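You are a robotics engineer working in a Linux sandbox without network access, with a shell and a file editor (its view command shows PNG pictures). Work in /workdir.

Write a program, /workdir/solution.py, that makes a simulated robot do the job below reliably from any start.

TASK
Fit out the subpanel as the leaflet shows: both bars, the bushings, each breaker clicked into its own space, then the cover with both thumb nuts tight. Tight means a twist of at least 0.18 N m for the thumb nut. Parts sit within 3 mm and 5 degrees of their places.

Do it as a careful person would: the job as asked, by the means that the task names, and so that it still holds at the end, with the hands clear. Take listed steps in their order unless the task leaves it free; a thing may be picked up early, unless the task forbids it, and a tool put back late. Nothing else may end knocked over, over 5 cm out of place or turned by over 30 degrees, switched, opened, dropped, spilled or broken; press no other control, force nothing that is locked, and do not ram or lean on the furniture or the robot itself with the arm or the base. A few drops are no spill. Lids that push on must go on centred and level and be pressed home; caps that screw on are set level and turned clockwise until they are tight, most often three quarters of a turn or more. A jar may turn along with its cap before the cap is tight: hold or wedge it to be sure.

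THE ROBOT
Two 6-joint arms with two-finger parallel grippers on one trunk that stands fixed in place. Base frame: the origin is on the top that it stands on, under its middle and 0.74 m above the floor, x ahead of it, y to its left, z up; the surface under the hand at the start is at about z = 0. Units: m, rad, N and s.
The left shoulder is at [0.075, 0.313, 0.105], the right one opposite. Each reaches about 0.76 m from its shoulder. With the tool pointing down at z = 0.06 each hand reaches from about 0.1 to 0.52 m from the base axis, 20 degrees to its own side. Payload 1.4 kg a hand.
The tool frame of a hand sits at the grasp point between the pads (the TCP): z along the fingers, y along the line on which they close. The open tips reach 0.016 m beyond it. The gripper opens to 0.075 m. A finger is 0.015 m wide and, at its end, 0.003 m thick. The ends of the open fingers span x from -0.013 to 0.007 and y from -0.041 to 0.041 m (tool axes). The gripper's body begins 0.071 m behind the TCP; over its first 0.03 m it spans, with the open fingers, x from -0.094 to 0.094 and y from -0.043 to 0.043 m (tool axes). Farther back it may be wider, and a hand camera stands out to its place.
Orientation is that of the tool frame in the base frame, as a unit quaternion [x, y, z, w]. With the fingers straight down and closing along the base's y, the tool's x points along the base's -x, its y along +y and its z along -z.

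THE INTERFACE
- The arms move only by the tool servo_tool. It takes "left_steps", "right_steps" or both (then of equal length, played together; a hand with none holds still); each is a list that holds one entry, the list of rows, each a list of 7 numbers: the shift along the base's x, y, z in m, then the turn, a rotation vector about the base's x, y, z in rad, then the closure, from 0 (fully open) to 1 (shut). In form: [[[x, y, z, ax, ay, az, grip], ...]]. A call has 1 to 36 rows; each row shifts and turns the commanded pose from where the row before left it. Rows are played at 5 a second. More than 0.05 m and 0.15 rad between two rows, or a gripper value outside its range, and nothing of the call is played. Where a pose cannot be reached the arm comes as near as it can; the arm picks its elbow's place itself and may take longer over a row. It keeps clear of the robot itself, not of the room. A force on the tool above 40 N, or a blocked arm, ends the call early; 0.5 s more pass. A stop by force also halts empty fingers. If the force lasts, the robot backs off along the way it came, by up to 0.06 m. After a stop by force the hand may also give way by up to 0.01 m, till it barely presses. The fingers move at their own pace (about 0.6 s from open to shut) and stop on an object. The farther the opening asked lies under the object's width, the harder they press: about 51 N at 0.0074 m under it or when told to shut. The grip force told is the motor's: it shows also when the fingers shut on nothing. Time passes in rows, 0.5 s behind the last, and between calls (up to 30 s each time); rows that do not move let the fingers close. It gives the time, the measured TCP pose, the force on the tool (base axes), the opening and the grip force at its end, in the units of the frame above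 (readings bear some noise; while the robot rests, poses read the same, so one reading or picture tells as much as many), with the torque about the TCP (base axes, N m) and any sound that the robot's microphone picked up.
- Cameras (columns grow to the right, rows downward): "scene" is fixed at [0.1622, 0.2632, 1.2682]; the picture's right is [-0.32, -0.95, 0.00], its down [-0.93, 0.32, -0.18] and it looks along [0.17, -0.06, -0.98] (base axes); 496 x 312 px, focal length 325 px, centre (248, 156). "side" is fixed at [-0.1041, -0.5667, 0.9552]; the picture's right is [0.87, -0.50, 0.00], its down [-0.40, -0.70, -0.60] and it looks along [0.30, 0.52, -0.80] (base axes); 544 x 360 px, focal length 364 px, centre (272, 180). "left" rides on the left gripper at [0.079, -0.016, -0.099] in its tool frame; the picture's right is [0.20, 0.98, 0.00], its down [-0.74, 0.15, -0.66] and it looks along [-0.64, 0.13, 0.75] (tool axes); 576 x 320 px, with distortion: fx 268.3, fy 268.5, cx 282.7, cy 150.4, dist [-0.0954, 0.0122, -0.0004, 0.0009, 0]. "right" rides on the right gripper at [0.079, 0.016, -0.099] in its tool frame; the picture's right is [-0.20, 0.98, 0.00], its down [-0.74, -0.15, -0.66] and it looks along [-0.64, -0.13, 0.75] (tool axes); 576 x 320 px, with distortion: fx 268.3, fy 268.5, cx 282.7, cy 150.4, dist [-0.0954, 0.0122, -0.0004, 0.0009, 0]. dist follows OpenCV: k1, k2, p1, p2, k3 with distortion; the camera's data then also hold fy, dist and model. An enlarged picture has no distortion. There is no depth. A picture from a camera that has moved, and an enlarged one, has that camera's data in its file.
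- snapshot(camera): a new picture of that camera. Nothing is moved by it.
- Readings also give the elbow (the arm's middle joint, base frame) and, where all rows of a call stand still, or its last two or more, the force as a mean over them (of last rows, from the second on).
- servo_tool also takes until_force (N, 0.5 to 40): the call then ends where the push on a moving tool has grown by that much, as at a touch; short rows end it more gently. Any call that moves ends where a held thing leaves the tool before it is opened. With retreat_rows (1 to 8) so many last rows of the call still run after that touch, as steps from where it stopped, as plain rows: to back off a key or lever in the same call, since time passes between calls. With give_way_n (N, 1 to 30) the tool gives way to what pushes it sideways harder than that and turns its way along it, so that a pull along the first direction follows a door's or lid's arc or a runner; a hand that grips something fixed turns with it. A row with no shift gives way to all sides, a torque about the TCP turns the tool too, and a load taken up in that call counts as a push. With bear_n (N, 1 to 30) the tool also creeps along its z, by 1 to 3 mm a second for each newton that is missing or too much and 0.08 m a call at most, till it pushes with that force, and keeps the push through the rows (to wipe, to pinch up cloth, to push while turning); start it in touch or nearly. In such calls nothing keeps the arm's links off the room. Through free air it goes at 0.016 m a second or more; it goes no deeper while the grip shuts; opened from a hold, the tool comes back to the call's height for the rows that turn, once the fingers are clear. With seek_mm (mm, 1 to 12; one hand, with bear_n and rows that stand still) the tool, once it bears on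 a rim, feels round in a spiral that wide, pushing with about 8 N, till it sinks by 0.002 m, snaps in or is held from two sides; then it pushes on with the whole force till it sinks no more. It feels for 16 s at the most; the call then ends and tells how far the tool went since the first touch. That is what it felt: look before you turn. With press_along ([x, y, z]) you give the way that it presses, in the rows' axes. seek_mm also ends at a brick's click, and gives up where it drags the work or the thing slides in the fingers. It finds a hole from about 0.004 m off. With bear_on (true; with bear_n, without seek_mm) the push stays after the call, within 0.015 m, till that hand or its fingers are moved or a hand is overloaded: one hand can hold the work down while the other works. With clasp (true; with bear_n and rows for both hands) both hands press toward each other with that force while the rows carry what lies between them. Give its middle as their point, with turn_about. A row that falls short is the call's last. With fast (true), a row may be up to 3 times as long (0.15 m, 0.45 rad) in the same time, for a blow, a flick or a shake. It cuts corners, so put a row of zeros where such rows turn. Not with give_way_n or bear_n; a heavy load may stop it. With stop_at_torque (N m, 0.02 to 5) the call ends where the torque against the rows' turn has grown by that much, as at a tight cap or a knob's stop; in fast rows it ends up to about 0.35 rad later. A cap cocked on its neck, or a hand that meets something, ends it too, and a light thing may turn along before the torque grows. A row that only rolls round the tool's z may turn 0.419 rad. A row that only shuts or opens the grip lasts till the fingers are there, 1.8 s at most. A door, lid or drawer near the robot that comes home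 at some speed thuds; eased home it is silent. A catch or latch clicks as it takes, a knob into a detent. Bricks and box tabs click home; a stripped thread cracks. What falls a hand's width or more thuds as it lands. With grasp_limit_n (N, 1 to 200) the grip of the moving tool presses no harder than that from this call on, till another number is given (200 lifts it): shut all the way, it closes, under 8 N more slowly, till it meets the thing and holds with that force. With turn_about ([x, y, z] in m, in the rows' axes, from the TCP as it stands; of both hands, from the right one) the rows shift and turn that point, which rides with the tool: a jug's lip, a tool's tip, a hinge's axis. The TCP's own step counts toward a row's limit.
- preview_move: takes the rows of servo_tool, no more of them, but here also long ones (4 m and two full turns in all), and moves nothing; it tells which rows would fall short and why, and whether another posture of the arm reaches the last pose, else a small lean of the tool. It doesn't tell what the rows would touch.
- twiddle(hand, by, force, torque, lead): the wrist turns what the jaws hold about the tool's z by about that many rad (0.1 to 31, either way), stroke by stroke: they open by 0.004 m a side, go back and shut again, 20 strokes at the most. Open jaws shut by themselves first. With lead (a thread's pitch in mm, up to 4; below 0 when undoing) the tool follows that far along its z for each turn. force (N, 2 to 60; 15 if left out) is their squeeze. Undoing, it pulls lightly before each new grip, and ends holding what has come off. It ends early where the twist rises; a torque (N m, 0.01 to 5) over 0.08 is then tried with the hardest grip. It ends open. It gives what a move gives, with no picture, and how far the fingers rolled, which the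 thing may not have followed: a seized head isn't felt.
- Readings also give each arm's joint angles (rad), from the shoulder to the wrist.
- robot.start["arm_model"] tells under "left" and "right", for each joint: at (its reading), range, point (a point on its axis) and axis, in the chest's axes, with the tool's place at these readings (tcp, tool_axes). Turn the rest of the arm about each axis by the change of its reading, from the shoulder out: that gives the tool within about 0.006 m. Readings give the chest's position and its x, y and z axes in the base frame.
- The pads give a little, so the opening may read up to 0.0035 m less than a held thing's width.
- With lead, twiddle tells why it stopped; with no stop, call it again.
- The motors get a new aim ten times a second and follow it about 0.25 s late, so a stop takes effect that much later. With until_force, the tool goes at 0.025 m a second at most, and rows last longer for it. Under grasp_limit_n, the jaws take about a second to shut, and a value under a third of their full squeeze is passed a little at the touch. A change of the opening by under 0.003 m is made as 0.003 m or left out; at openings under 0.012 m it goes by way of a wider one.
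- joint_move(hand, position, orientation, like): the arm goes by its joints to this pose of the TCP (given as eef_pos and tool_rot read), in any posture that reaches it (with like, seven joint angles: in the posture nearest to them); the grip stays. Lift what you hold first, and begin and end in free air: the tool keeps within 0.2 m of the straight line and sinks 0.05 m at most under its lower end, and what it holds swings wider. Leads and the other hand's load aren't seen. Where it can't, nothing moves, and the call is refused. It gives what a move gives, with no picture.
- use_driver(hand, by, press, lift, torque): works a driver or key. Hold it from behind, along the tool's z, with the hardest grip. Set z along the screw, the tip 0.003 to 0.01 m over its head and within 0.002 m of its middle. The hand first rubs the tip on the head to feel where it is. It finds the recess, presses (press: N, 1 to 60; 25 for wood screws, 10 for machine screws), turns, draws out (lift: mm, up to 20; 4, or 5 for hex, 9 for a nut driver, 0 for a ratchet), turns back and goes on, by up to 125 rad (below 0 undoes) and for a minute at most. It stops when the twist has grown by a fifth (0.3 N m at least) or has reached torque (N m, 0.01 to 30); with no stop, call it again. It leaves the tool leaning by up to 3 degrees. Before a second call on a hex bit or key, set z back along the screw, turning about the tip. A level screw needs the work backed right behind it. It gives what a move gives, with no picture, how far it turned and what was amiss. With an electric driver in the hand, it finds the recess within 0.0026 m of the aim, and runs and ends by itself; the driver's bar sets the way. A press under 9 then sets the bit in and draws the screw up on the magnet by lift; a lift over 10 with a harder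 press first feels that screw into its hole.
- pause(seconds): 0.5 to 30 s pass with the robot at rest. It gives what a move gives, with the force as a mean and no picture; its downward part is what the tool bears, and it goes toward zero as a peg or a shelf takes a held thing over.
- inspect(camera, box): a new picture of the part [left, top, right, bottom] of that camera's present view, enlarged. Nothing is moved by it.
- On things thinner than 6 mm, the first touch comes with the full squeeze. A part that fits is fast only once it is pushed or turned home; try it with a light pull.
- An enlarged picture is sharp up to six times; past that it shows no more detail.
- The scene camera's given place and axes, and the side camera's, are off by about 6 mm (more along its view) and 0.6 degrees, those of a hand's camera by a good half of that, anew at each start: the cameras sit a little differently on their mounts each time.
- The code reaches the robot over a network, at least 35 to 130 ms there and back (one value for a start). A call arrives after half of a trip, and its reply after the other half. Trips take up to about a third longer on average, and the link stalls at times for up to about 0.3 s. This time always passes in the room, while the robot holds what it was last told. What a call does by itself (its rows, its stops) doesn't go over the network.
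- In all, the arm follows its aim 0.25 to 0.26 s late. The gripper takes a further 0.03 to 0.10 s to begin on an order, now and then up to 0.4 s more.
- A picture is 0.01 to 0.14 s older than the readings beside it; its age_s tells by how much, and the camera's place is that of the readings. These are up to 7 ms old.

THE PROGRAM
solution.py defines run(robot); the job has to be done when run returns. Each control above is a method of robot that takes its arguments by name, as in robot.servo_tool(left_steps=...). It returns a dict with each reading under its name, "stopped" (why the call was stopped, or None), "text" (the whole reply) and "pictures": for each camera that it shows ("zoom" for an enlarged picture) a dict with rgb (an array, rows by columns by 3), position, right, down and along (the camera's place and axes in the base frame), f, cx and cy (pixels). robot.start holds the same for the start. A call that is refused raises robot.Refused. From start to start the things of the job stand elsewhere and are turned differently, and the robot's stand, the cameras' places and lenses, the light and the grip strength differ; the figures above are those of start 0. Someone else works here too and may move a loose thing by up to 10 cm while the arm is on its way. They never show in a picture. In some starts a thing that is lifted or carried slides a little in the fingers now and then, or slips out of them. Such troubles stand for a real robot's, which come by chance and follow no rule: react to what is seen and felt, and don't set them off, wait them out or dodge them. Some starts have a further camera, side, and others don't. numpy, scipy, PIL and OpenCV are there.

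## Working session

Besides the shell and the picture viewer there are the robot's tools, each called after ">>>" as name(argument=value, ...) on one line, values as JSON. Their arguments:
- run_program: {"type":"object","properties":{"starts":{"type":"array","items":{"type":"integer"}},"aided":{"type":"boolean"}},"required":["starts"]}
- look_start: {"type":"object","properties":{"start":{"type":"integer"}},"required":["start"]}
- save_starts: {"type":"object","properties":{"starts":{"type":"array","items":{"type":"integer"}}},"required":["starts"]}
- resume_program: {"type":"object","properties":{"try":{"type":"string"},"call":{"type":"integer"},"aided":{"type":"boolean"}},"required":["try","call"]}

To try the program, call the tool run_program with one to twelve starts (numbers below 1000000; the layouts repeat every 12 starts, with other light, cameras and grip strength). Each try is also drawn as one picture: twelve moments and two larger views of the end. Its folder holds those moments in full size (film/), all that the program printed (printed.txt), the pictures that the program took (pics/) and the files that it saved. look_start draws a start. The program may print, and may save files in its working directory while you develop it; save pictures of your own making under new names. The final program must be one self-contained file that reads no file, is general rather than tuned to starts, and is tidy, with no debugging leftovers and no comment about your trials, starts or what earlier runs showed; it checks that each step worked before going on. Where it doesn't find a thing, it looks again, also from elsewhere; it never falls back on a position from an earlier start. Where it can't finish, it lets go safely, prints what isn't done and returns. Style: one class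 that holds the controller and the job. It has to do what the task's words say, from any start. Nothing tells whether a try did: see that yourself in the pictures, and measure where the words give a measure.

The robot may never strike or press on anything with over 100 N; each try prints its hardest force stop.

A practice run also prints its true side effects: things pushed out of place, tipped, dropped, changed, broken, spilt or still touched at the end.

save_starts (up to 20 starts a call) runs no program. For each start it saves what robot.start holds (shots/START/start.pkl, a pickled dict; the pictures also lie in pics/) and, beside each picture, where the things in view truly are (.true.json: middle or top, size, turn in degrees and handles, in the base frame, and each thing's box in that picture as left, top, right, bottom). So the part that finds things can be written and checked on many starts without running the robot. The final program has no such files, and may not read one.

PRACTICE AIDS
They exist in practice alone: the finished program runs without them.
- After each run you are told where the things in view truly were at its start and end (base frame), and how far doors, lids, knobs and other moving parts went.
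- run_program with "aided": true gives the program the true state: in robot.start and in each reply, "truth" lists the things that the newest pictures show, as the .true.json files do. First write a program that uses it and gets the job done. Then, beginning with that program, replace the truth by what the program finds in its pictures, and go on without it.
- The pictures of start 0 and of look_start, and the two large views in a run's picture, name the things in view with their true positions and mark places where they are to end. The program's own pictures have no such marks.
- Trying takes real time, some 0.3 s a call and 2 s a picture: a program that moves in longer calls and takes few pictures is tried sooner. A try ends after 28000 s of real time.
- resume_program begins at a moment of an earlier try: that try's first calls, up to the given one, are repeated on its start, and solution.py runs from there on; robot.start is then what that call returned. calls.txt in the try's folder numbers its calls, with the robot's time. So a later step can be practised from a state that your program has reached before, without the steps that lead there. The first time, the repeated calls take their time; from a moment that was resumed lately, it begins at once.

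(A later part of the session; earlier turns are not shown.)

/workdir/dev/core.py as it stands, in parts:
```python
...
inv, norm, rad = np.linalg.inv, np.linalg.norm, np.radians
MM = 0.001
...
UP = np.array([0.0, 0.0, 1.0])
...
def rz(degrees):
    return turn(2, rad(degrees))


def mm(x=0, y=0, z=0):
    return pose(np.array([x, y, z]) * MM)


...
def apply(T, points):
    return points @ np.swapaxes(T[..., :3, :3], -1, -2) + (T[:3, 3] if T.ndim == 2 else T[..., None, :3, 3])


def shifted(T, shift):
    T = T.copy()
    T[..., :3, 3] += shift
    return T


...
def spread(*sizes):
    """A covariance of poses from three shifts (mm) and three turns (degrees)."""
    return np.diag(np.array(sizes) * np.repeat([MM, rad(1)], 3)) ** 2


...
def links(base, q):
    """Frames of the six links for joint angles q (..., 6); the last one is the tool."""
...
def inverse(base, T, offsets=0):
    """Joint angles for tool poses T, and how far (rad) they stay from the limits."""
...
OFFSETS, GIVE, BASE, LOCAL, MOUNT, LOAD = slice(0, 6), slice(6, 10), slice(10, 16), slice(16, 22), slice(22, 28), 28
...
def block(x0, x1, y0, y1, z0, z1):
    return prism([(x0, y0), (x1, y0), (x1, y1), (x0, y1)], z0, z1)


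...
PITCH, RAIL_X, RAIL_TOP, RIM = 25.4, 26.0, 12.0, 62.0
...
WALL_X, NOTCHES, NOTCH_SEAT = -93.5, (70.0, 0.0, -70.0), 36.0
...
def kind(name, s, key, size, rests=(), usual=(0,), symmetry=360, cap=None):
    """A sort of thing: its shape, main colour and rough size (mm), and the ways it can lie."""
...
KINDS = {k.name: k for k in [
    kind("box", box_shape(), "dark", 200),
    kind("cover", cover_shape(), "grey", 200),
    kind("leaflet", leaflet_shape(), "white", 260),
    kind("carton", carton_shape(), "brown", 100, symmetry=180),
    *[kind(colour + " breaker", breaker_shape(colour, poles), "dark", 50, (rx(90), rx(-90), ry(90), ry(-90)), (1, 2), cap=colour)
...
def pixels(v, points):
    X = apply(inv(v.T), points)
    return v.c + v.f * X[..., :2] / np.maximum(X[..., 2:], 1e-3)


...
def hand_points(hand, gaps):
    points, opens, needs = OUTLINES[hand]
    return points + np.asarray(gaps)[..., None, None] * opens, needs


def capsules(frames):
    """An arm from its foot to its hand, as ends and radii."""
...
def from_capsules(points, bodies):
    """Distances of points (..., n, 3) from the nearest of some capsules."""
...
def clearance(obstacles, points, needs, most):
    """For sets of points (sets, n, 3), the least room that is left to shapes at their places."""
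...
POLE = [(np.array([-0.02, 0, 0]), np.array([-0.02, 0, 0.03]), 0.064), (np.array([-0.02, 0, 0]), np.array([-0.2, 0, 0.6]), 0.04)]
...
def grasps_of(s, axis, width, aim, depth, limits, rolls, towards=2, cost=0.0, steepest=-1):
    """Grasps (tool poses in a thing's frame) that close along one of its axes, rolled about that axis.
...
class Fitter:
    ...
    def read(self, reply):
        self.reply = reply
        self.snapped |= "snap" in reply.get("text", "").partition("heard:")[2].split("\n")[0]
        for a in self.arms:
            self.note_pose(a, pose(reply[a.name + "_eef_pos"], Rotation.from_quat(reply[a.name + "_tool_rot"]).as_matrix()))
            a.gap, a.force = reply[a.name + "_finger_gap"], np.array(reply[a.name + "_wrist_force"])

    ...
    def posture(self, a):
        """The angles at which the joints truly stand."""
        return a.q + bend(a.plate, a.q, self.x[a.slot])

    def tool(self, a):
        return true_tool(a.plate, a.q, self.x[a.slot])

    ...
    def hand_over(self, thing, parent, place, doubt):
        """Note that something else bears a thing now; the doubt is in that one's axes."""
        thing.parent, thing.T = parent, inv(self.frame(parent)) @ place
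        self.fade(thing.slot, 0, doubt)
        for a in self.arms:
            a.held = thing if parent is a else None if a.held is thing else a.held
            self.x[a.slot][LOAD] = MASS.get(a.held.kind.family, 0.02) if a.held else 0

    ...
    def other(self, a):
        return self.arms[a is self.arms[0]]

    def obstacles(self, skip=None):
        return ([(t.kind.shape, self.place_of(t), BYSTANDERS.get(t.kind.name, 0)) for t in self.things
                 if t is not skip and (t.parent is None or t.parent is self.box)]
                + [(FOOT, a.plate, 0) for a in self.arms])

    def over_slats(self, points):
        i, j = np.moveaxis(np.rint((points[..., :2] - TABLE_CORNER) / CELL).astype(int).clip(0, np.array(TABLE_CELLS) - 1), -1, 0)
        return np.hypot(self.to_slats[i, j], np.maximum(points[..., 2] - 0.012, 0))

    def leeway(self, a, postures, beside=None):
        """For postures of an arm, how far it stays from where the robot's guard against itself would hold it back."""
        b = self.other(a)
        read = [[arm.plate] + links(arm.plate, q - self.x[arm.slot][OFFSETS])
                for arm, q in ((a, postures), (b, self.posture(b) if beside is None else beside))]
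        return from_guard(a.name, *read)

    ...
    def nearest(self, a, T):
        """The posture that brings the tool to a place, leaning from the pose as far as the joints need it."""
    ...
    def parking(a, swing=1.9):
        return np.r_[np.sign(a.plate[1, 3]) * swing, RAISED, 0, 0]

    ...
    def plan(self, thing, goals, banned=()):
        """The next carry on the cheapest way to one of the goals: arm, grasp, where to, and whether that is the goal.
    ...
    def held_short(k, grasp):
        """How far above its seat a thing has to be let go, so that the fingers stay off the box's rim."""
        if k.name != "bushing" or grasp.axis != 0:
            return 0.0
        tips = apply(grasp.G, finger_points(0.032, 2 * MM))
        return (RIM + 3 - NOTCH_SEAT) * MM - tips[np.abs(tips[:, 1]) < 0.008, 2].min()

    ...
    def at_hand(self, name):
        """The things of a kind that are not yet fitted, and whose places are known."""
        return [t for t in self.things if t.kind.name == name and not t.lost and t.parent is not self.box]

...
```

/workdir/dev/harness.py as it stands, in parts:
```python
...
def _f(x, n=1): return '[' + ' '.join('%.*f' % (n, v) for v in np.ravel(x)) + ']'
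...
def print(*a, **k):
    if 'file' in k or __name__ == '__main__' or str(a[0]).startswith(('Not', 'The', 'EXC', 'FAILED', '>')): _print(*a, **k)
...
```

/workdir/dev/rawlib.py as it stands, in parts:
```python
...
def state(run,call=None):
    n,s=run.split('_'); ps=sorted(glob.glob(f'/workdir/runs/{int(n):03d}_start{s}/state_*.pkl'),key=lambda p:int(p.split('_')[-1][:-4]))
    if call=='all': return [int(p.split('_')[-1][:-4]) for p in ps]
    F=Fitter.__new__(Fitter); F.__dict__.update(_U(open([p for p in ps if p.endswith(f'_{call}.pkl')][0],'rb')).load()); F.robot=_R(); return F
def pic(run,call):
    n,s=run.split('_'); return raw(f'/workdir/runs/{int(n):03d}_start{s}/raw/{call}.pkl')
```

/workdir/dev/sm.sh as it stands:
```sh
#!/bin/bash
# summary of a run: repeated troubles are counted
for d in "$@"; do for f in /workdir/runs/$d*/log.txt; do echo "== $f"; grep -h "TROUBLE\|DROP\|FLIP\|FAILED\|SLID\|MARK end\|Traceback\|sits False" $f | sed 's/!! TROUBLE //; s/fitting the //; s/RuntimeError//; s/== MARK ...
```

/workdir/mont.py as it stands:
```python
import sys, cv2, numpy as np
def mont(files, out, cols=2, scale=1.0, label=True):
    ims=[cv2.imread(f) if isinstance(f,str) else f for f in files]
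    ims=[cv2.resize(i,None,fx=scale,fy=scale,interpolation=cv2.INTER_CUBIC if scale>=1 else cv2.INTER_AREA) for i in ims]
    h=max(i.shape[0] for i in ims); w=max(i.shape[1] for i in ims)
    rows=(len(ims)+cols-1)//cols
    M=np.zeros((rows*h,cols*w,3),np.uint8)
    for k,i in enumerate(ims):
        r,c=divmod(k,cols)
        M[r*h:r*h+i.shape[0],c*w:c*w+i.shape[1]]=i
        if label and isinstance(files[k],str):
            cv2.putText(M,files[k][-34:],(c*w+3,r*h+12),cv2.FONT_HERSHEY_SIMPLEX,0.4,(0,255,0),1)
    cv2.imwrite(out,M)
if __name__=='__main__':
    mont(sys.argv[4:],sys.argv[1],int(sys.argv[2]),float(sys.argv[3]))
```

>>> run_program(starts=[134,136,138,141,142,143], aided=true)

```text
start 134: the program ran to its end; ended at 369 s after 541 calls; force stops 0; side effects: sub neutral is still touched; picture: runs/033_start134/film.png
truly, at the start (base frame, m): neutral bar middle [0.574, -0.076, 0.008], turned 90.0 degrees; ground bar middle [0.454, -0.141, 0.008], turned 82.0 degrees; cable bushing middle [0.433, -0.017, 0.013], turned 13.0 degrees; cable bushing middle [0.461, 0.051, 0.013], turned 51.0 degrees; cable bushing middle [0.411, -0.304, 0.013], turned 63.0 degrees; subpanel cover middle [0.285, 0.045, 0.023], turned -90.0 degrees; orange double breaker middle [0.44, -0.727, 0.025], turned 85.0 degrees; yellow breaker middle [0.254, -0.728, 0.012], turned -168.0 degrees; white breaker middle [0.156, -0.631, 0.012], turned -7.0 degrees; blue breaker middle [0.088, -0.795, 0.012], turned 29.0 degrees; yellow breaker middle [0.421, -0.581, 0.012], turned 178.0 degrees; yellow breaker middle [0.417, -0.447, 0.012], turned 137.0 degrees; white breaker middle [0.316, -0.561, 0.012], turned -104.0 degrees; thumb nut middle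 [0.202, -0.523, 0.008], turned 73.0 degrees; thumb nut middle [0.311, -0.484, 0.008], turned -76.0 degrees
truly, at the end (base frame, m): neutral bar middle [0.085, -0.124, 0.059], turned 51.0 degrees; ground bar middle [0.454, -0.141, 0.008], turned 82.0 degrees; cable bushing middle [0.433, -0.017, 0.013], turned 13.0 degrees; cable bushing middle [0.461, 0.051, 0.013], turned 51.0 degrees; cable bushing middle [0.411, -0.304, 0.013], turned 63.0 degrees; subpanel cover middle [0.285, 0.045, 0.023], turned -90.0 degrees; orange double breaker middle [0.44, -0.727, 0.025], turned 85.0 degrees; yellow breaker middle [0.254, -0.728, 0.012], turned -168.0 degrees; white breaker middle [0.156, -0.631, 0.012], turned -7.0 degrees; blue breaker middle [0.088, -0.795, 0.012], turned 29.0 degrees; yellow breaker middle [0.421, -0.581, 0.012], turned 178.0 degrees; yellow breaker middle [0.417, -0.447, 0.012], turned 137.0 degrees; white breaker middle [0.316, -0.561, 0.012], turned -104.0 degrees; thumb nut middle [0.202, -0.523, 0.008], turned 73.0 degrees; thumb nut middle [0.311, -0.484, 0.008], turned -76.0 degrees
FAILED fitting the neutral bar
FAILED fitting the ground bar
FAILED fitting the bushing
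FAILED fitting the bushing
FAILED fitting the bushing
FAILED fitting the orange breaker
FAILED fitting the yellow breaker
FAILED fitting the white breaker
FAILED fitting the blue breaker
FAILED fitting the yellow breaker
FAILED fitting the yellow breaker
FAILED fitting the white breaker
FAILED fitting the cover
FAILED withdrawing
The subpanel is fitted out.

start 136: the program ran to its end; ended at 1164 s after 1034 calls; force stops 0; side effects: none; picture: runs/033_start136/film.png
truly, at the start (base frame, m): neutral bar middle [0.479, 0.205, 0.008], turned 137.0 degrees; ground bar middle [0.573, 0.001, 0.008], turned -132.0 degrees; cable bushing middle [0.404, -0.226, 0.013], turned -79.0 degrees; cable bushing middle [0.463, -0.38, 0.013], turned 79.0 degrees; cable bushing middle [0.298, -0.529, 0.013], turned -107.0 degrees; subpanel cover middle [0.368, 0.081, 0.019], turned -4.0 degrees; orange double breaker middle [0.052, -0.497, 0.025], turned 60.0 degrees; yellow breaker middle [0.198, -0.499, 0.013], turned -73.0 degrees; white breaker middle [0.184, -0.632, 0.012], turned -153.0 degrees; blue breaker middle [0.391, -0.488, 0.012], turned 48.0 degrees; yellow breaker middle [0.312, -0.669, 0.012], turned -86.0 degrees; yellow breaker middle [0.165, -0.854, 0.012], turned 143.0 degrees; white breaker middle [0.338, -0.826, 0.012], turned -142.0 degrees; thumb nut middle [0.071, -0.644, 0.008], turned 68.0 degrees; thumb nut middle [0.39, -0.571, 0.008], turned -138.0 degrees; leaflet middle [0.612, -0.313, 0.133], turned -85.0 degrees
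truly, at the end (base frame, m): neutral bar middle [0.194, -0.243, 0.034], turned 90.0 degrees; ground bar middle [0.193, -0.357, 0.034], turned 90.0 degrees; cable bushing middle [0.421, -0.161, 0.013], turned 30.0 degrees; cable bushing middle [0.152, -0.37, 0.049], turned 90.0 degrees; cable bushing middle [0.152, -0.23, 0.049], turned -89.0 degrees; subpanel cover middle [0.261, -0.762, 0.011], turned -90.0 degrees; orange double breaker middle [0.271, -0.224, 0.047], turned -90.0 degrees; yellow breaker middle [0.271, -0.338, 0.047], turned -90.0 degrees; white breaker middle [0.271, -0.287, 0.047], turned -90.0 degrees; blue breaker middle [0.271, -0.313, 0.047], turned -90.0 degrees; yellow breaker middle [0.271, -0.262, 0.047], turned -90.0 degrees; yellow breaker middle [0.271, -0.363, 0.047], turned -90.0 degrees; white breaker middle [0.271, -0.389, 0.047], turned -90.0 degrees; thumb nut middle [0.071, -0.644, 0.008], turned 68.0 degrees; thumb nut middle [0.39, -0.571, 0.008], turned -138.0 degrees
FAILED fitting the bushing
FAILED fitting the cover
The subpanel is fitted out.

start 138: the program ran to its end; ended at 1252 s after 990 calls; force stops 0; side effects: none; picture: runs/033_start138/film.png
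truly, at the start (base frame, m): neutral bar middle [0.502, 0.138, 0.008], turned 57.0 degrees; ground bar middle [0.463, -0.038, 0.008], turned 64.0 degrees; cable bushing middle [0.476, -0.119, 0.013], turned 19.0 degrees; cable bushing middle [0.366, -0.263, 0.013], turned 85.0 degrees; cable bushing middle [0.226, -0.515, 0.013], turned -162.0 degrees; subpanel cover middle [0.293, 0.085, 0.023], turned -79.0 degrees; orange double breaker middle [0.417, -0.632, 0.025], turned 132.0 degrees; yellow breaker middle [0.302, -0.532, 0.012], turned 93.0 degrees; white breaker middle [0.1, -0.556, 0.012], turned 120.0 degrees; blue breaker middle [0.175, -0.733, 0.012], turned -163.0 degrees; yellow breaker middle [0.301, -0.715, 0.012], turned -174.0 degrees; yellow breaker middle [0.441, -0.284, 0.012], turned -57.0 degrees; white breaker middle [0.425, -0.464, 0.012], turned 102.0 degrees; thumb nut middle [0.495, -0.644, 0.008], turned -115.0 degrees; thumb nut middle [0.404, -0.751, 0.008], turned 138.0 degrees
truly, at the end (base frame, m): neutral bar middle [0.195, -0.243, 0.034], turned -90.0 degrees; ground bar middle [0.194, -0.357, 0.034], turned -90.0 degrees; cable bushing middle [0.151, -0.3, 0.049], turned -90.0 degrees; cable bushing middle [0.152, -0.37, 0.049], turned 90.0 degrees; cable bushing middle [0.152, -0.23, 0.049], turned 90.0 degrees; subpanel cover middle [0.245, -0.3, 0.073], turned -90.0 degrees; orange double breaker middle [0.271, -0.224, 0.047], turned -90.0 degrees; yellow breaker middle [0.271, -0.338, 0.047], turned -90.0 degrees; white breaker middle [0.271, -0.287, 0.047], turned -90.0 degrees; blue breaker middle [0.271, -0.313, 0.047], turned -90.0 degrees; yellow breaker middle [0.271, -0.363, 0.047], turned -90.0 degrees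; yellow breaker middle [0.271, -0.262, 0.047], turned -90.0 degrees; white breaker middle [0.271, -0.389, 0.047], turned -90.0 degrees; thumb nut middle [0.21, -0.426, 0.072], turned 138.0 degrees; thumb nut middle [0.21, -0.174, 0.072], turned -1.0 degrees
The subpanel is fitted out.

start 141: the program ran to its end; ended at 845 s after 799 calls; force stops 0; side effects: none; picture: runs/033_start141/film.png
truly, at the start (base frame, m): neutral bar middle [0.423, 0.093, 0.008], turned -150.0 degrees; ground bar middle [0.566, 0.006, 0.008], turned 63.0 degrees; cable bushing middle [0.421, -0.019, 0.013], turned 120.0 degrees; cable bushing middle [0.411, -0.24, 0.013], turned -149.0 degrees; cable bushing middle [0.366, -0.543, 0.013], turned -82.0 degrees; subpanel cover middle [0.232, 0.108, 0.021], turned 95.0 degrees; orange double breaker middle [0.017, -0.629, 0.025], turned -112.0 degrees; yellow breaker middle [0.318, -0.729, 0.012], turned -65.0 degrees; white breaker middle [0.366, -0.62, 0.012], turned -78.0 degrees; blue breaker middle [0.26, -0.495, 0.012], turned 113.0 degrees; yellow breaker middle [0.085, -0.52, 0.012], turned 100.0 degrees; yellow breaker middle [0.434, -0.317, 0.012], turned -166.0 degrees; white breaker middle [0.403, -0.465, 0.012], turned -167.0 degrees; thumb nut middle [0.205, -0.563, 0.008], turned -155.0 degrees; thumb nut middle [0.198, -0.801, 0.008], turned 112.0 degrees; leaflet middle [0.621, -0.319, 0.133], turned -83.0 degrees
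truly, at the end (base frame, m): neutral bar middle [0.193, -0.243, 0.034], turned -90.0 degrees; ground bar middle [0.195, -0.358, 0.034], turned -90.0 degrees; cable bushing middle [0.151, -0.37, 0.049], turned 90.0 degrees; cable bushing middle [0.151, -0.23, 0.049], turned -90.0 degrees; cable bushing middle [0.152, -0.3, 0.049], turned -90.0 degrees; subpanel cover middle [0.384, -0.681, 0.011], turned -60.0 degrees; orange double breaker middle [0.271, -0.224, 0.047], turned -90.0 degrees; yellow breaker middle [0.271, -0.262, 0.047], turned -90.0 degrees; white breaker middle [0.271, -0.287, 0.047], turned -90.0 degrees; blue breaker middle [0.271, -0.313, 0.047], turned -90.0 degrees; yellow breaker middle [0.271, -0.338, 0.047], turned -90.0 degrees; yellow breaker middle [0.271, -0.363, 0.047], turned -90.0 degrees; white breaker middle [0.271, -0.389, 0.047], turned -90.0 degrees; thumb nut middle [0.205, -0.563, 0.008], turned -155.0 degrees; thumb nut middle [0.198, -0.801, 0.008], turned 112.0 degrees
FAILED fitting the cover
The subpanel is fitted out.

start 142: the program ran to its end; ended at 577 s after 770 calls; force stops 0; side effects: sub ground is still touched; picture: runs/033_start142/film.png
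truly, at the start (base frame, m): neutral bar middle [0.352, 0.245, 0.008], turned 142.0 degrees; ground bar middle [0.574, -0.039, 0.008], turned -7.0 degrees; cable bushing middle [0.511, 0.014, 0.013], turned 105.0 degrees; cable bushing middle [0.42, -0.367, 0.013], turned -109.0 degrees; cable bushing middle [0.449, -0.287, 0.013], turned 121.0 degrees; subpanel cover middle [0.235, 0.011, 0.02], turned -167.0 degrees; orange double breaker middle [0.212, -0.808, 0.025], turned -131.0 degrees; yellow breaker middle [0.292, -0.503, 0.012], turned 175.0 degrees; white breaker middle [0.396, -0.644, 0.012], turned 84.0 degrees; blue breaker middle [0.296, -0.595, 0.012], turned 98.0 degrees; yellow breaker middle [0.355, -0.799, 0.012], turned -64.0 degrees; yellow breaker middle [0.117, -0.697, 0.012], turned 175.0 degrees; white breaker middle [0.099, -0.557, 0.012], turned -104.0 degrees; thumb nut middle [0.123, -0.373, 0.008], turned 149.0 degrees; thumb nut middle [0.43, -0.487, 0.008], turned 102.0 degrees
truly, at the end (base frame, m): neutral bar middle [0.194, -0.243, 0.034], turned 90.0 degrees; ground bar middle [0.517, 0.183, 0.061], turned 135.0 degrees; cable bushing middle [0.511, 0.014, 0.013], turned 105.0 degrees; cable bushing middle [0.42, -0.367, 0.013], turned -109.0 degrees; cable bushing middle [0.449, -0.287, 0.013], turned 121.0 degrees; subpanel cover middle [0.235, 0.011, 0.02], turned -167.0 degrees; orange double breaker middle [0.212, -0.808, 0.025], turned -131.0 degrees; yellow breaker middle [0.292, -0.503, 0.012], turned 175.0 degrees; white breaker middle [0.396, -0.644, 0.012], turned 84.0 degrees; blue breaker middle [0.296, -0.595, 0.012], turned 98.0 degrees; yellow breaker middle [0.355, -0.799, 0.012], turned -64.0 degrees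; yellow breaker middle [0.117, -0.697, 0.012], turned 175.0 degrees; white breaker middle [0.099, -0.557, 0.012], turned -104.0 degrees; thumb nut middle [0.123, -0.373, 0.008], turned 149.0 degrees; thumb nut middle [0.43, -0.487, 0.008], turned 102.0 degrees
FAILED fitting the ground bar
FAILED fitting the bushing
FAILED fitting the bushing
FAILED fitting the bushing
FAILED fitting the orange breaker
FAILED fitting the yellow breaker
FAILED fitting the white breaker
FAILED fitting the blue breaker
FAILED fitting the yellow breaker
FAILED fitting the yellow breaker
FAILED fitting the white breaker
FAILED fitting the cover
FAILED withdrawing
The subpanel is fitted out.

start 143: the program ran to its end; ended at 1458 s after 1020 calls; force stops 0; side effects: none; picture: runs/033_start143/film.png
truly, at the start (base frame, m): neutral bar middle [0.453, 0.635, 0.008], turned 100.0 degrees; ground bar middle [0.522, 0.712, 0.008], turned 67.0 degrees; cable bushing middle [0.436, 0.326, 0.013], turned -112.0 degrees; cable bushing middle [0.559, 0.577, 0.013], turned 2.0 degrees; cable bushing middle [0.446, 0.527, 0.013], turned -49.0 degrees; subpanel cover middle [0.225, 0.568, 0.023], turned -110.0 degrees; orange double breaker middle [0.425, 0.145, 0.025], turned -32.0 degrees; yellow breaker middle [0.045, -0.129, 0.012], turned -172.0 degrees; white breaker middle [0.246, -0.153, 0.012], turned 9.0 degrees; blue breaker middle [0.31, -0.193, 0.012], turned -82.0 degrees; yellow breaker middle [0.193, -0.366, 0.012], turned 71.0 degrees; yellow breaker middle [0.464, -0.079, 0.012], turned 60.0 degrees; white breaker middle [0.367, -0.356, 0.012], turned 171.0 degrees; thumb nut middle [0.307, -0.08, 0.008], turned 75.0 degrees; thumb nut middle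 [0.441, 0.031, 0.008], turned 74.0 degrees; cable staple carton middle [0.62, -0.3, 0.035], turned -99.0 degrees
truly, at the end (base frame, m): neutral bar middle [0.194, 0.257, 0.034], turned 90.0 degrees; ground bar middle [0.194, 0.141, 0.034], turned -90.0 degrees; cable bushing middle [0.151, 0.27, 0.049], turned -90.0 degrees; cable bushing middle [0.152, 0.13, 0.049], turned -90.0 degrees; cable bushing middle [0.151, 0.2, 0.049], turned 90.0 degrees; subpanel cover middle [0.245, 0.201, 0.073], turned -90.0 degrees; orange double breaker middle [0.271, 0.276, 0.047], turned -90.0 degrees; yellow breaker middle [0.271, 0.136, 0.047], turned -90.0 degrees; white breaker middle [0.271, 0.213, 0.047], turned -90.0 degrees; blue breaker middle [0.271, 0.187, 0.047], turned -90.0 degrees; yellow breaker middle [0.271, 0.162, 0.047], turned -90.0 degrees; yellow breaker middle [0.271, 0.238, 0.047], turned -90.0 degrees; white breaker middle [0.271, 0.111, 0.047], turned -90.0 degrees; thumb nut middle [0.21, 0.326, 0.072], turned -112.0 degrees; thumb nut middle [0.21, 0.074, 0.072], turned -124.0 degrees
The subpanel is fitted out.
```

```bash
cd /workdir; N=16 dev/sm.sh 033; grep -h "HELDBACK" runs/033*/log.txt | head -20
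```

```text
== /workdir/runs/033_start134/log.txt
  73   147 neutral bar ('there is no room to put the neutral bar down')
  82   147 neutral bar ('no way was found to fetch a neutral bar') x4
 109   147 FAILED neutral bar real 208 cpu 50 pics 82 rss 577
 109   147 withdraw ('the left arm has no room where it is to go') x4
 109   147 FAILED withdraw real 209 cpu 51 pics 82 rss 577
 118   147 ground bar ('no way was found to fetch a ground bar') x4
 145   147 FAILED ground bar real 252 cpu 63 pics 118 rss 577
 145   147 withdraw ('the left arm has no room where it is to go') x4
 145   147 FAILED withdraw real 253 cpu 64 pics 118 rss 577
 154   147 bushing ('no way was found to fetch a bushing') x4
 181   147 FAILED bushing real 296 cpu 76 pics 154 rss 577
 181   147 withdraw ('the left arm has no room where it is to go') x4
 181   147 FAILED withdraw real 296 cpu 77 pics 154 rss 577
 190   147 bushing ('no way was found to fetch a bushing') x4
 217   147 FAILED bushing real 327 cpu 83 pics 190 rss 577
 217   147 withdraw ('the left arm has no room where it is to go') x4
== /workdir/runs/033_start136/log.txt
 117   184 ground bar ('the ground bar is not where it was')
 239   310 bushing ('the right arm has no room where it is to go') x2
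 284   359 bushing ('no way was found to fetch a bushing')
 302   378 bushing ('the right arm has no room where it is to go') x2
 348   418 bushing ('no way was found to fetch a bushing')
 369   439 bushing ('the right arm has no room where it is to go') x2
 417   482 bushing ('no way was found to fetch a bushing')
 436   501 bushing ('the right arm has no room where it is to go')
 436   501 FAILED bushing real 594 cpu 92 pics 233 rss 572
 932  1061 cover ('the right arm has no room where it is to go') x4
1020  1145 FAILED cover real 1239 cpu 143 pics 450 rss 572
1034  1164 end real 1255 cpu 144 pics 452 rss 572
== /workdir/runs/033_start138/log.txt
 257   317 orange breaker ('the right hand was held up: None')
 351   422   SLID [-0.3 1.8 1.2][3.5 0.3 0.2]
 881  1065   SLID [-3.8 -0.5 1.7][-1.1 9.8 0.1]
 884  1068   SLID [-0.8 0.1 0.5][-0.2 -9.8 0.0]
 990  1252 end real 1360 cpu 113 pics 346 rss 577
== /workdir/runs/033_start141/log.txt
 114   153 ground bar ('the right hand was held up: None')
 703   751 cover ('the right arm has no room where it is to go')
 716   764   SLID [1.2 0.9 -9.7][0.8 0.4 0.0]
 731   783 cover ('the right arm has no room where it is to go') x3
 787   827 FAILED cover real 947 cpu 96 pics 328 rss 577
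 799   845 end real 961 cpu 97 pics 330 rss 577
== /workdir/runs/033_start142/log.txt
 168   280 ground bar ('the right arm has no room where it is to go')
 177   280 ground bar ('no way was found to fetch a ground bar') x4
 204   280 FAILED ground bar real 387 cpu 111 pics 141 rss 577
 205   305 withdraw ('the right arm was held up on its way: None')
 209   308 withdraw ('there is no room to put the ground bar down') x4
 218   316 FAILED withdraw real 424 cpu 114 pics 149 rss 577
 227   316 bushing ('no way was found to fetch a bushing') x4
 254   316 FAILED bushing real 457 cpu 121 pics 185 rss 577
 257   330 withdraw ('there is no room to put the ground bar down') x4
 266   337 FAILED withdraw real 481 cpu 124 pics 193 rss 577
 275   337 bushing ('no way was found to fetch a bushing') x4
 302   337 FAILED bushing real 509 cpu 130 pics 229 rss 577
 305   350 withdraw ('there is no room to put the ground bar down') x4
 314   358 FAILED withdraw real 528 cpu 133 pics 237 rss 577
 323   358 bushing ('no way was found to fetch a bushing') x4
 350   358 FAILED bushing real 551 cpu 139 pics 273 rss 577
== /workdir/runs/033_start143/log.txt
1020  1458 end real 1587 cpu 220 pics 396 rss 611
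```

View /workdir/runs/033_start138/film.png

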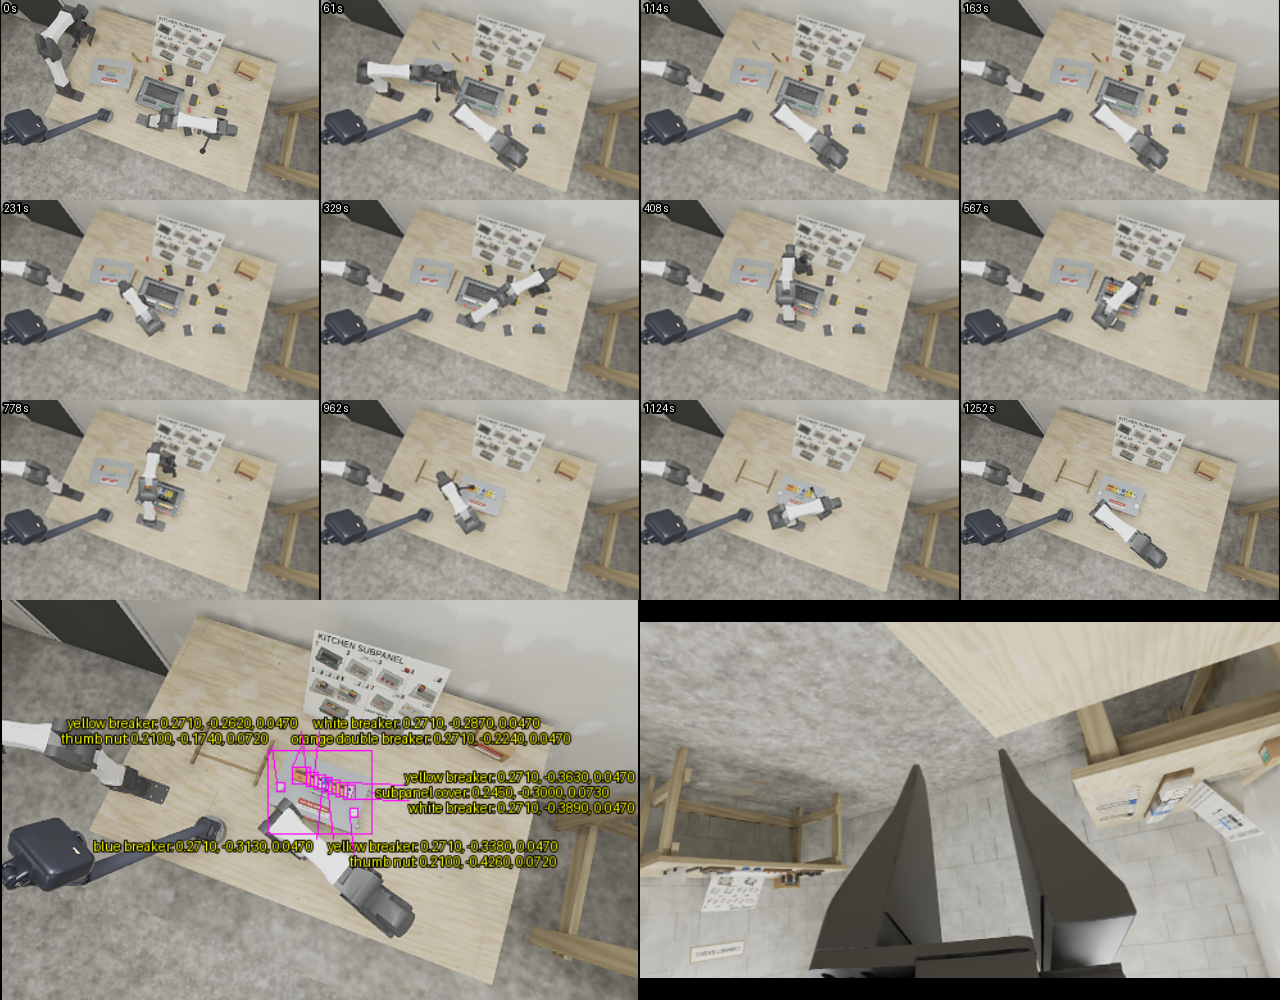

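```bash
cd /workdir; grep -v "obs " runs/033_start134/log.txt | awk '$1>=58 && $1<=82' | cut -c1-170; echo; grep -v "obs " runs/033_start142/log.txt | awk '$1>=130 && $1<=210' | grep -v "  mv\|PIC"| cut -c1-220; grep "^ 205" runs/033_start142/log.txt | cut -c1-900
```

```text
  58   114 PIC scene f 1032
  58   114 TAKE neutral bar left axis 1 odd lean 39 [576 -73 -0]
  59   125   mv r 29 [-34.0 -555.0 259.0] miss [-0.3 1.9 -0.1][0.4 0.2 0.4] F [1 2 -3] gap 75.0    
  60   126   mv l 1 [-32.1 562.6 256.9] miss [0.3 0.2 -0.3][-0.0 0.2 0.0] F [-0 0 -1] gap 33.4    
  61   134   mv l 36 [569.3 -39.9 65.6] miss [-1.0 -0.1 -0.4][0.3 0.0 0.3] F [1 -1 1] gap 33.4    
  62   134 PIC left f 228
  63   134 PIC left f 538
  64   136   mv l 2 [570.4 -39.6 44.2] miss [-0.2 0.5 1.1][0.0 0.2 0.1] F [-4 3 -0] gap 33.4  {'until_force': 22}  
  65   138   mv l 2 [570.9 -40.3 24.5] miss [0.4 -0.3 -2.5][0.1 0.1 -0.1] F [2 -1 0] gap 33.4  {'until_force': 20}  
  66   138   mv l 1 [570.9 -40.5 26.3] miss [0.4 -0.5 -0.7][0.0 -0.0 -0.0] F [4 -3 -0] gap 33.4  {'until_force': 20}  
  67   139   mv l 1 [569.9 -39.7 20.5] miss [-0.7 0.4 -0.5][0.2 0.2 -0.1] F [5 -3 -1] gap 33.4    
  68   140   mv l 1 [570.6 -40.1 22.0] miss [0.7 -0.4 1.5][-0.1 -0.3 0.1] F [1 -1 1] gap 13.2    
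  69   142   mv l 2 [570.6 -39.8 53.5] miss [0.4 0.1 2.2][0.0 -0.2 -0.0] F [-4 2 -1] gap 13.2    
  70   142 PIC left f 495
  70   142   in hand vs grasp [-4.2 -3.4 1.6][-10.6 16.4 6.6]
  70   142 PUT [80 -119 0]
  71   147   mv l 20 [111.0 -94.8 62.9] miss [-0.1 1.6 -0.2][0.2 -0.1 0.3] F [-0 -1 1] gap 13.2    
  72   147 PIC left f 228
  73   147 PIC left f 516
  73   147 !! TROUBLE fitting the neutral bar RuntimeError('there is no room to put the neutral bar down')
  73   147 RECOVER
  82   147 PIC scene f 1032
  82   147 !! TROUBLE fitting the neutral bar RuntimeError('no way was found to fetch a neutral bar')
  82   147 RECOVER

 130   238   FIT lined [0.5 -2.2 17.4] [-0.5 -0.3 0.0]
 134   242   FIT entered [1.0 -1.7 -0.4] [-0.3 -0.1 -0.0]
 142   248   PRESS False
 145   250   FIT sits True [-0.2 -0.2 0.7] [0.3 0.5 0.2]
 145   250 == MARK done fitting the neutral bar real 317 cpu 94 pics 93 rss 577
 145   250 STEP fitting the ground bar
 154   250 TAKE ground bar right axis 1 odd lean 47 [574 -37 -0]
 168   280   in hand vs grasp [-1.1 0.6 3.1][7.6 14.1 11.6]
 168   280 PUT [420 -180 0]
 168   280 !! TROUBLE fitting the ground bar RuntimeError('the right arm has no room where it is to go')
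 168   280 RECOVER
 177   280 !! TROUBLE fitting the ground bar RuntimeError('no way was found to fetch a ground bar')
 177   280 RECOVER
 186   280 !! TROUBLE fitting the ground bar RuntimeError('no way was found to fetch a ground bar')
 186   280 RECOVER
 195   280 !! TROUBLE fitting the ground bar RuntimeError('no way was found to fetch a ground bar')
 195   280 RECOVER
 204   280 !! TROUBLE fitting the ground bar RuntimeError('no way was found to fetch a ground bar')
 204   280 == MARK FAILED fitting the ground bar real 387 cpu 111 pics 141 rss 577
 204   280 STEP withdraw
 204   280 PUT [500 160 0]
 205   305 !! TROUBLE withdraw RuntimeError('the right arm was held up on its way: None')
 205   305 RECOVER
 206   306 PUT [500 160 0]
 207   308   TEXT [0.598 1.203 0.495 0.694 -1.012 -1.789] [0.599 1.210 0.000 0.483 0.703 0.557 -1.792] ["right joints allow a turn about the tool's z of: [0.0, -0.175]"]
 209   308 !! TROUBLE withdraw RuntimeError('there is no room to put the ground bar down')
 209   308 RECOVER
 209   308 PUT [500 160 0]
 205   305   mv r 30 [542.7 160.9 85.3] miss [3.2 1.6 19.9][0.6 -1.4 -0.4] F [-6 -3 13] gap 13.6    
 205   305 !! TROUBLE withdraw RuntimeError('the right arm was held up on its way: None')
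 205   305 RECOVER
```

```bash
cd /workdir/dev; cat > /tmp/a.py <<'E'
exec(open('/workdir/dev/rawlib.py').read())
def why(F,a,Q,gap,skip=None):
    frames,b=links(a.base,Q),F.other(a); local,needs=hand_points(a.name,gap); points,bodies=apply(frames[6],local),capsules(frames); o={'leeway':F.leeway(a,Q,F.parking(b))}
    if a.held and a.held is not skip:
        skin=apply(a.held.T,a.held.kind.skin); S=apply(frames[6],skin)
        for i,c in enumerate(bodies[:3]+POLE): o['held-own%d'%i]=(from_capsules(S,[c])-0.1*norm(skin,axis=1)).min(1)
        points,needs=np.concatenate([points,S],1),np.r_[needs,0.02*norm(skin,axis=1)]
    o['table']=3*(points[...,2]-needs).min(1); o['slats']=(F.over_slats(points)-needs).min(1)
    for i,(s,T,e) in enumerate(F.obstacles(skip)): o[next((k.name for k in KINDS.values() if k.shape is s),'foot')+str(i)]=clearance([(s,T,e)],points,needs,0.025)
    return {k:_f(v/MM) for k,v in o.items() if v.min()<0.008}
if __name__=='__main__':
  for r,c in(('33_134',109),('33_142',204)):
    F=state(r,c); a=next(a for a in F.arms if a.held); print(r,a.name,_f(F.posture(a),2),why(F,a,F.posture(a)[None],a.gap), a.held.grasp.odd,_f(a.held.T,2))
    for b,T in F.banned: print('ban',why(F,b,F.nearest(b,T)[None],a.gap))
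  for r in('33_136','33_141'):
    print(state(r,'all'))
E
cp /tmp/a.py why.py; python3 /tmp/a.py;  grep -v "obs " ../runs/033_start141/log.txt | awk '$1>=685 && $1<=732' | cut -c1-150; grep "obs co" ../runs/033_start141/log.txt | awk '$1>=685 && $1<=732' | cut -c1-150
```

```text
33_134 left [-1.17 0.24 2.00 0.39 0.88 0.79] {} True [0.50 0.28 -0.82 -0.01 0.36 -0.93 -0.10 -0.01 -0.79 -0.24 -0.56 0.04 0.00 0.00 0.00 1.00]
ban {'leeway': '[-59.4]', 'table': '[-211.5]', 'box1': '[-0.3]', 'foot18': '[-4.9]'}
ban {'leeway': '[-59.4]', 'table': '[-211.5]', 'box1': '[-0.3]', 'foot18': '[-4.9]'}
ban {'leeway': '[-59.4]', 'table': '[-211.5]', 'box1': '[-0.3]', 'foot18': '[-4.9]'}
ban {'leeway': '[-59.4]', 'table': '[-211.5]', 'box1': '[-0.3]', 'foot18': '[-4.9]'}
33_142 right [0.66 0.67 1.35 0.53 0.59 0.80] {} True [0.48 0.04 -0.88 -0.00 0.06 -1.00 -0.01 -0.00 -0.88 -0.05 -0.48 0.05 0.00 0.00 0.00 1.00]
[49, 102, 186, 220, 436, 447, 482, 538, 594, 648, 701, 756, 833, 913, 1020, 1032, 1034]
[49, 86, 153, 189, 240, 273, 326, 379, 428, 486, 541, 614, 684, 787, 797, 799]
 693   735 PIC scene f 1090
 693   735 TAKE cover right axis 0  lean 12 [232 109 11]
 694   737   mv r 1 [268.9 -384.8 120.1] miss [0.5 0.0 0.5][0.1 -0.2 -0.0] F [1 -1 -1] gap 18.4    
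 695   744   mv r 31 [245.1 103.8 79.6] miss [-0.4 -1.3 0.9][-0.4 -0.0 -0.5] F [1 3 0] gap 18.4    
 696   744 PIC right f 228
 697   746   mv r 2 [245.8 103.5 56.3] miss [-0.3 -1.1 0.6][-0.1 -0.3 0.2] F [0 1 0] gap 18.4  {'until_force': 22}  
 698   747   mv r 2 [246.0 105.9 41.0] miss [-0.2 1.3 1.4][0.0 -0.3 0.2] F [1 0 1] gap 18.4  {'until_force': 20}  
 699   748   mv r 1 [246.8 104.7 38.3] miss [0.6 0.1 -1.3][0.0 0.0 0.2] F [-1 1 0] gap 18.4  {'until_force': 20}  
 700   749   mv r 1 [246.3 104.3 33.4] miss [0.2 -0.4 -0.3][0.0 0.0 0.1] F [-1 -0 0] gap 18.4    
 701   750   mv r 1 [246.0 104.7 33.3] miss [-0.4 0.5 -0.1][-0.2 -0.2 -0.0] F [-1 -3 1] gap 7.6    
 702   751   mv r 2 [244.8 103.6 57.6] miss [-1.0 -0.4 -4.7][-0.4 0.2 0.1] F [-1 -2 -6] gap 7.6    
 703   751 PIC right f 228
 703   751   in hand vs grasp [0.1 0.1 0.8][-0.4 -0.2 0.1]
 703   751 !! TROUBLE fitting the cover RuntimeError('the right arm has no room where it is to go')
 703   751 RECOVER
 712   751 PIC scene f 1090
 712   751 PUT [380 -680 10]
 714   764   mv r 46 [367.2 -668.3 80.1] miss [-2.4 1.2 2.2][-0.2 0.9 0.0] F [-2 1 -5] gap 7.6    
 715   764 PIC right f 228
 716   764 PIC right f 228
 716   764   SLID [1.2 0.9 -9.7][0.8 0.4 0.0]
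 717   765   mv r 3 [369.3 -670.6 53.1] miss [1.0 0.1 0.5][0.0 -0.1 -0.2] F [-0 0 -3] gap 7.6    
 718   766   mv r 1 [368.7 -670.0 43.5] miss [0.3 0.6 -2.2][0.4 0.3 -0.0] F [1 -1 -3] gap 7.6    
 719   767   mv r 1 [368.7 -670.4 44.2] miss [0.3 0.2 -1.4][0.1 0.0 -0.1] F [4 -3 -3] gap 7.6    
 720   767   mv r 1 [368.5 -670.6 41.8] miss [0.1 0.1 0.2][0.1 0.0 -0.2] F [3 -3 -4] gap 7.6    
 721   768   mv r 1 [369.7 -671.6 44.8] miss [0.9 -0.5 1.9][-0.4 -0.2 0.1] F [2 -3 -0] gap 18.4    
 722   770   mv r 3 [372.3 -673.2 91.5] miss [2.7 -1.6 1.9][-0.7 -0.6 -0.0] F [-3 2 -1] gap 18.4    
 722   770 TAKE cover right axis 0  lean 0 [380 -680 10]
 723   776   mv r 30 [364.4 -675.0 79.6] miss [-2.2 -0.0 3.2][-0.6 0.1 -0.3] F [-1 1 -0] gap 18.4    
 724   776 PIC right f 228
 725   778   mv r 3 [367.0 -675.8 53.3] miss [0.8 0.9 -0.2][0.1 0.1 -0.0] F [-2 3 -0] gap 18.4  {'until_force': 22}  
 726   780   mv r 2 [365.1 -676.0 34.7] miss [-1.2 0.6 -2.8][0.3 0.4 0.1] F [2 -3 0] gap 18.4  {'until_force': 20}  
 727   780   mv r 1 [366.4 -676.9 37.0] miss [0.2 -0.3 -0.5][-0.0 -0.1 0.0] F [-0 0 -1] gap 18.4  {'until_force': 20}  
 728   781   mv r 1 [365.6 -676.8 31.3] miss [-0.7 -0.2 -0.1][-0.0 -0.1 0.0] F [4 -2 2] gap 18.4    
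 729   782   mv r 1 [365.7 -676.5 31.7] miss [0.1 0.3 0.4][-0.0 0.0 0.0] F [2 -2 -0] gap 7.6    
 730   783   mv r 2 [367.0 -675.4 58.9] miss [1.5 0.3 -1.4][0.2 -0.3 0.0] F [-4 4 -5] gap 7.6    
 731   783 PIC right f 228
 731   783   in hand vs grasp [-1.4 -0.2 6.1][0.1 0.6 0.1]
 731   783 !! TROUBLE fitting the cover RuntimeError('the right arm has no room where it is to go')
 731   783 RECOVER
 693   735   obs co T True n1038 m0.81 s0 [-0.1 -0.1 0.6][-0.2 0.1 -0.0] j2.20 sh1.00 true-err [-1 0 1] tilt 2
 696   744   obs co T True n523 m0.73 s2 [0.9 -0.8 0.1][0.1 0.6 -0.1] j1.92 sh0.43 true-err [-0 -0 1] tilt 2
 703   751   obs co H True n379 m0.69 s3 [-0.6 -0.1 -0.7][0.2 0.5 0.1]  true-err [-0 0 1] tilt 2
 716   764   obs co H True n448 m0.69 s0 [0.2 0.1 -0.2][-0.0 0.4 0.2]  true-err [-3 -0 1] tilt 2
 724   776   obs co T True n490 m0.57 s32 [-0.4 -2.5 -5.2][0.5 1.3 0.3] j1.64 sh0.45 true-err [-3 -2 10] tilt 0
 731   783   obs co H True n421 m0.71 s21 [1.3 1.4 -7.2][-0.7 0.1 -0.1]  true-err [-4 -1 2] tilt 0
```

```bash
cd /workdir/dev; cat > /tmp/a.py <<'E'
__name__='x'; exec(open('/workdir/dev/why.py').read())
for r,c in(('33_141',684),('33_136',913)):
    F=state(r,c); a=F.arms[1]; cov=F.at_hand('cover')[0] if 0 else next(t for t in F.things if t.kind.name=='cover'); goal=F.box.T@mm(z=RIM); c=F.plan(cov,[goal]); print(r,c.final,c.arm.name,_f(a.base[:3,3]/MM),_f(F.box.T[:3,3]/MM))
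    F.hand_over(cov,a,F.tool(a)@inv(c.grasp.G),spread(*[1]*6))
    print(why(F,a,np.array([F.nearest(a,shifted(goal@c.grasp.G,h*MM*UP)) for h in(18,25,40)]),0.008))
for r,c in(('33_142',145),('33_136',220),('33_134',49)):
    F=state(r,c); k=KINDS['bushing']; th=F.at_hand('bushing')[0]; print(r,_f(F.arms[1].base[:3,3]/MM),_f(F.box.T[:3,3]/MM),_f(np.degrees(F.x[F.arms[1].slot][OFFSETS])))
    F.things=[t for t in F.things if t.parent is not None or t is F.box]
    gs=grasps_of(k.shape,1,16,(0,0,16),6,[(-13,0,4),(13,0,22)],range(-80,81,5),steepest=80)+grasps_of(k.shape,0,32,(0,0,20),4,[(0,-5,14),(0,5,23)],range(-80,81,5),steepest=80)
    out=[]
    for a in F.arms:
      for seat in [mm(WALL_X,0,NOTCH_SEAT)@rz(s) for s in(90,)]:
        for g in gs:
            T=np.array([F.box.T@mm(z=h)@seat@g.G for h in(F.held_short(k,g)/MM,20,30)]); q,m=inverse(a.base,T,F.x[a.slot][OFFSETS])
            if m.min()>0: l=F.leeway(a,q,F.parking(F.other(a))); out.append((l.min(),a.name,g.axis,'roll %.0f'%(np.sqrt(g.fitting)*50),_f(T[0,:3,2],2),_f(l/MM),_f(m,2),why(F,a,q[:1],g.opening).keys()-{'leeway'}))
    for o in sorted(out,key=lambda o:-o[0])[:6]: print('  ',*o[1:])
E
python3 /tmp/a.py
```

```text
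(no output)
```

```bash
cd /workdir/dev; sed -i "1s/.*/exec(open('\/workdir\/dev\/why.py').read().split('if __name__')[0])/" /tmp/a.py; python3 /tmp/a.py
```

```text
33_141 True right [74.8 -299.2 -6.1] [243.5 -299.9 0.1]
{'held-own1': '[-2.7 -4.4 -5.2]', 'box1': '[2.4 9.4 24.0]', 'yellow breaker3': '[7.0 11.8 22.8]', 'orange breaker4': '[6.3 8.6 20.7]', 'blue breaker5': '[7.6 11.8 23.4]', 'white breaker6': '[7.5 14.5 25.0]', 'white breaker7': '[6.0 11.4 22.7]', 'yellow breaker8': '[6.6 11.1 22.2]', 'yellow breaker16': '[6.9 13.8 25.0]'}
33_136 True right [83.2 -290.7 -3.3] [244.7 -298.0 0.1]
{'held-own1': '[-7.3 -9.7 -11.4]', 'held-own2': '[10.7 8.4 6.6]', 'box1': '[2.4 9.4 24.0]', 'yellow breaker3': '[6.7 13.6 25.0]', 'white breaker4': '[6.3 11.4 22.9]', 'white breaker5': '[7.9 14.9 25.0]', 'yellow breaker6': '[6.9 11.7 22.7]', 'blue breaker7': '[7.8 12.0 23.7]', 'yellow breaker8': '[6.7 11.3 22.4]', 'orange breaker9': '[6.3 8.5 20.6]'}
33_142 [78.9 -302.1 -2.8] [246.6 -299.7 0.0] [-0.3 -0.3 0.3 3.3 -0.7 3.2]
   left 1 roll 75 [0.00 -0.97 -0.26] [6.7 6.6 7.2] [0.89 0.96 0.99] {'table', 'neutral bar1', 'box0'}
   right 0 roll 35 [-0.57 -0.00 -0.82] [5.3 6.6 9.1] [0.08 0.06 0.01] {'box0'}
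   left 1 roll 70 [0.00 -0.94 -0.34] [8.0 4.9 5.8] [1.07 1.13 1.17] {'table', 'box0'}
   left 1 roll 65 [0.00 -0.91 -0.42] [4.8 3.2 4.4] [1.22 1.22 1.22] {'table', 'box0'}
   left 1 roll 80 [0.00 -0.98 -0.17] [2.4 8.5 8.7] [0.72 0.78 0.82] {'table', 'neutral bar1', 'box0'}
   right 0 roll 30 [-0.50 -0.00 -0.87] [2.2 3.8 6.8] [0.10 0.08 0.04] {'box0'}
33_136 [82.2 -289.5 -4.0] [243.6 -297.1 0.0] [-0.2 -0.0 0.3 4.6 0.7 -6.0]
   right 0 roll 40 [-0.64 0.00 -0.77] [13.1 14.1 16.1] [0.08 0.06 0.01] {'box0'}
   right 0 roll 35 [-0.57 0.00 -0.82] [10.6 11.8 14.2] [0.10 0.08 0.03] {'box0'}
   right 0 roll 30 [-0.50 0.00 -0.87] [7.6 9.1 12.1] [0.12 0.10 0.05] {'box0'}
   right 0 roll 25 [-0.42 0.00 -0.91] [4.4 6.3 9.6] [0.14 0.12 0.07] {'box0'}
   right 0 roll 20 [-0.34 0.00 -0.94] [1.0 3.2 7.0] [0.16 0.14 0.09] {'box0'}
   right 0 roll 15 [-0.26 0.00 -0.97] [-2.6 -0.0 4.2] [0.18 0.15 0.11] {'box0'}
33_134 [58.7 -298.9 0.9] [247.7 -298.7 0.0] [0.3 -0.1 0.1 -2.0 -0.3 -2.1]
   right 0 roll 20 [-0.34 -0.00 -0.94] [6.1 8.0 11.3] [0.09 0.06 0.02] {'box0'}
   left 1 roll 75 [0.00 -0.97 -0.26] [2.8 4.3 3.8] [0.90 0.97 1.00] {'table', 'box0'}
   left 1 roll 70 [0.00 -0.94 -0.34] [2.5 2.6 2.5] [1.08 1.14 1.18] {'table', 'box0'}
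   right 0 roll 15 [-0.26 -0.00 -0.97] [1.7 4.0 7.8] [0.12 0.09 0.05] {'box0'}
   left 1 roll 65 [0.00 -0.91 -0.42] [-0.8 1.1 1.2] [1.21 1.21 1.21] {'table', 'box0'}
   left 1 roll 80 [0.00 -0.98 -0.17] [-1.9 6.0 5.3] [0.73 0.79 0.83] {'table', 'box0'}
```

```bash
cd /workdir/dev; cat > /tmp/a.py <<'E'
exec(open('/workdir/dev/rawlib.py').read())
ims=[]
for r,c in(('33_136',220),('33_134',49),('33_141',189),('33_142',145)):
    F=state(r,c); n,s=r.split('_'); cs=sorted(int(p.split('/')[-1][:-4]) for p in glob.glob(f'/workdir/runs/0{n}_start{s}/raw/*.pkl'))
    v=next(v for v in (pic(r,x) for x in cs if x>c) if v.d.source=='scene')
    for a in F.arms:
        im=v.rgb[...,::-1].copy()
        for B,col in((a.plate,(0,255,0)),(a.base,(0,0,255))):
            cv2.polylines(im,[pixels(v,apply(B,block(-38,38,-102,102,0,8)[4:])).astype(np.int32)],True,col,1)
        u=pixels(v,a.plate[:3,3]).astype(int); im=np.pad(im,((200,200),(200,200),(0,0))); ims.append(im[u[1]+50:u[1]+350,u[0]+50:u[0]+350]); print(r,a.name,_f(a.plate[:3,3]/MM),_f(a.base[:3,3]/MM))
mont.mont(ims,'/workdir/v/a.png',4,1.2)
E
python3 /tmp/a.py
```

```text
33_136 left [60.1 300.0 0.0] [79.7 305.7 -3.5]
33_136 right [60.1 -300.0 0.0] [82.2 -289.5 -4.0]
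33_134 left [59.7 300.1 0.0] [60.6 300.7 -2.1]
33_134 right [59.7 -299.9 0.0] [58.7 -298.9 0.9]
33_141 left [60.1 300.0 0.0] [40.8 302.3 -0.2]
33_141 right [60.1 -300.0 0.0] [74.4 -299.3 -6.7]
33_142 left [59.9 299.9 0.0] [58.0 296.4 0.1]
33_142 right [59.9 -300.1 0.0] [78.9 -302.1 -2.8]
```

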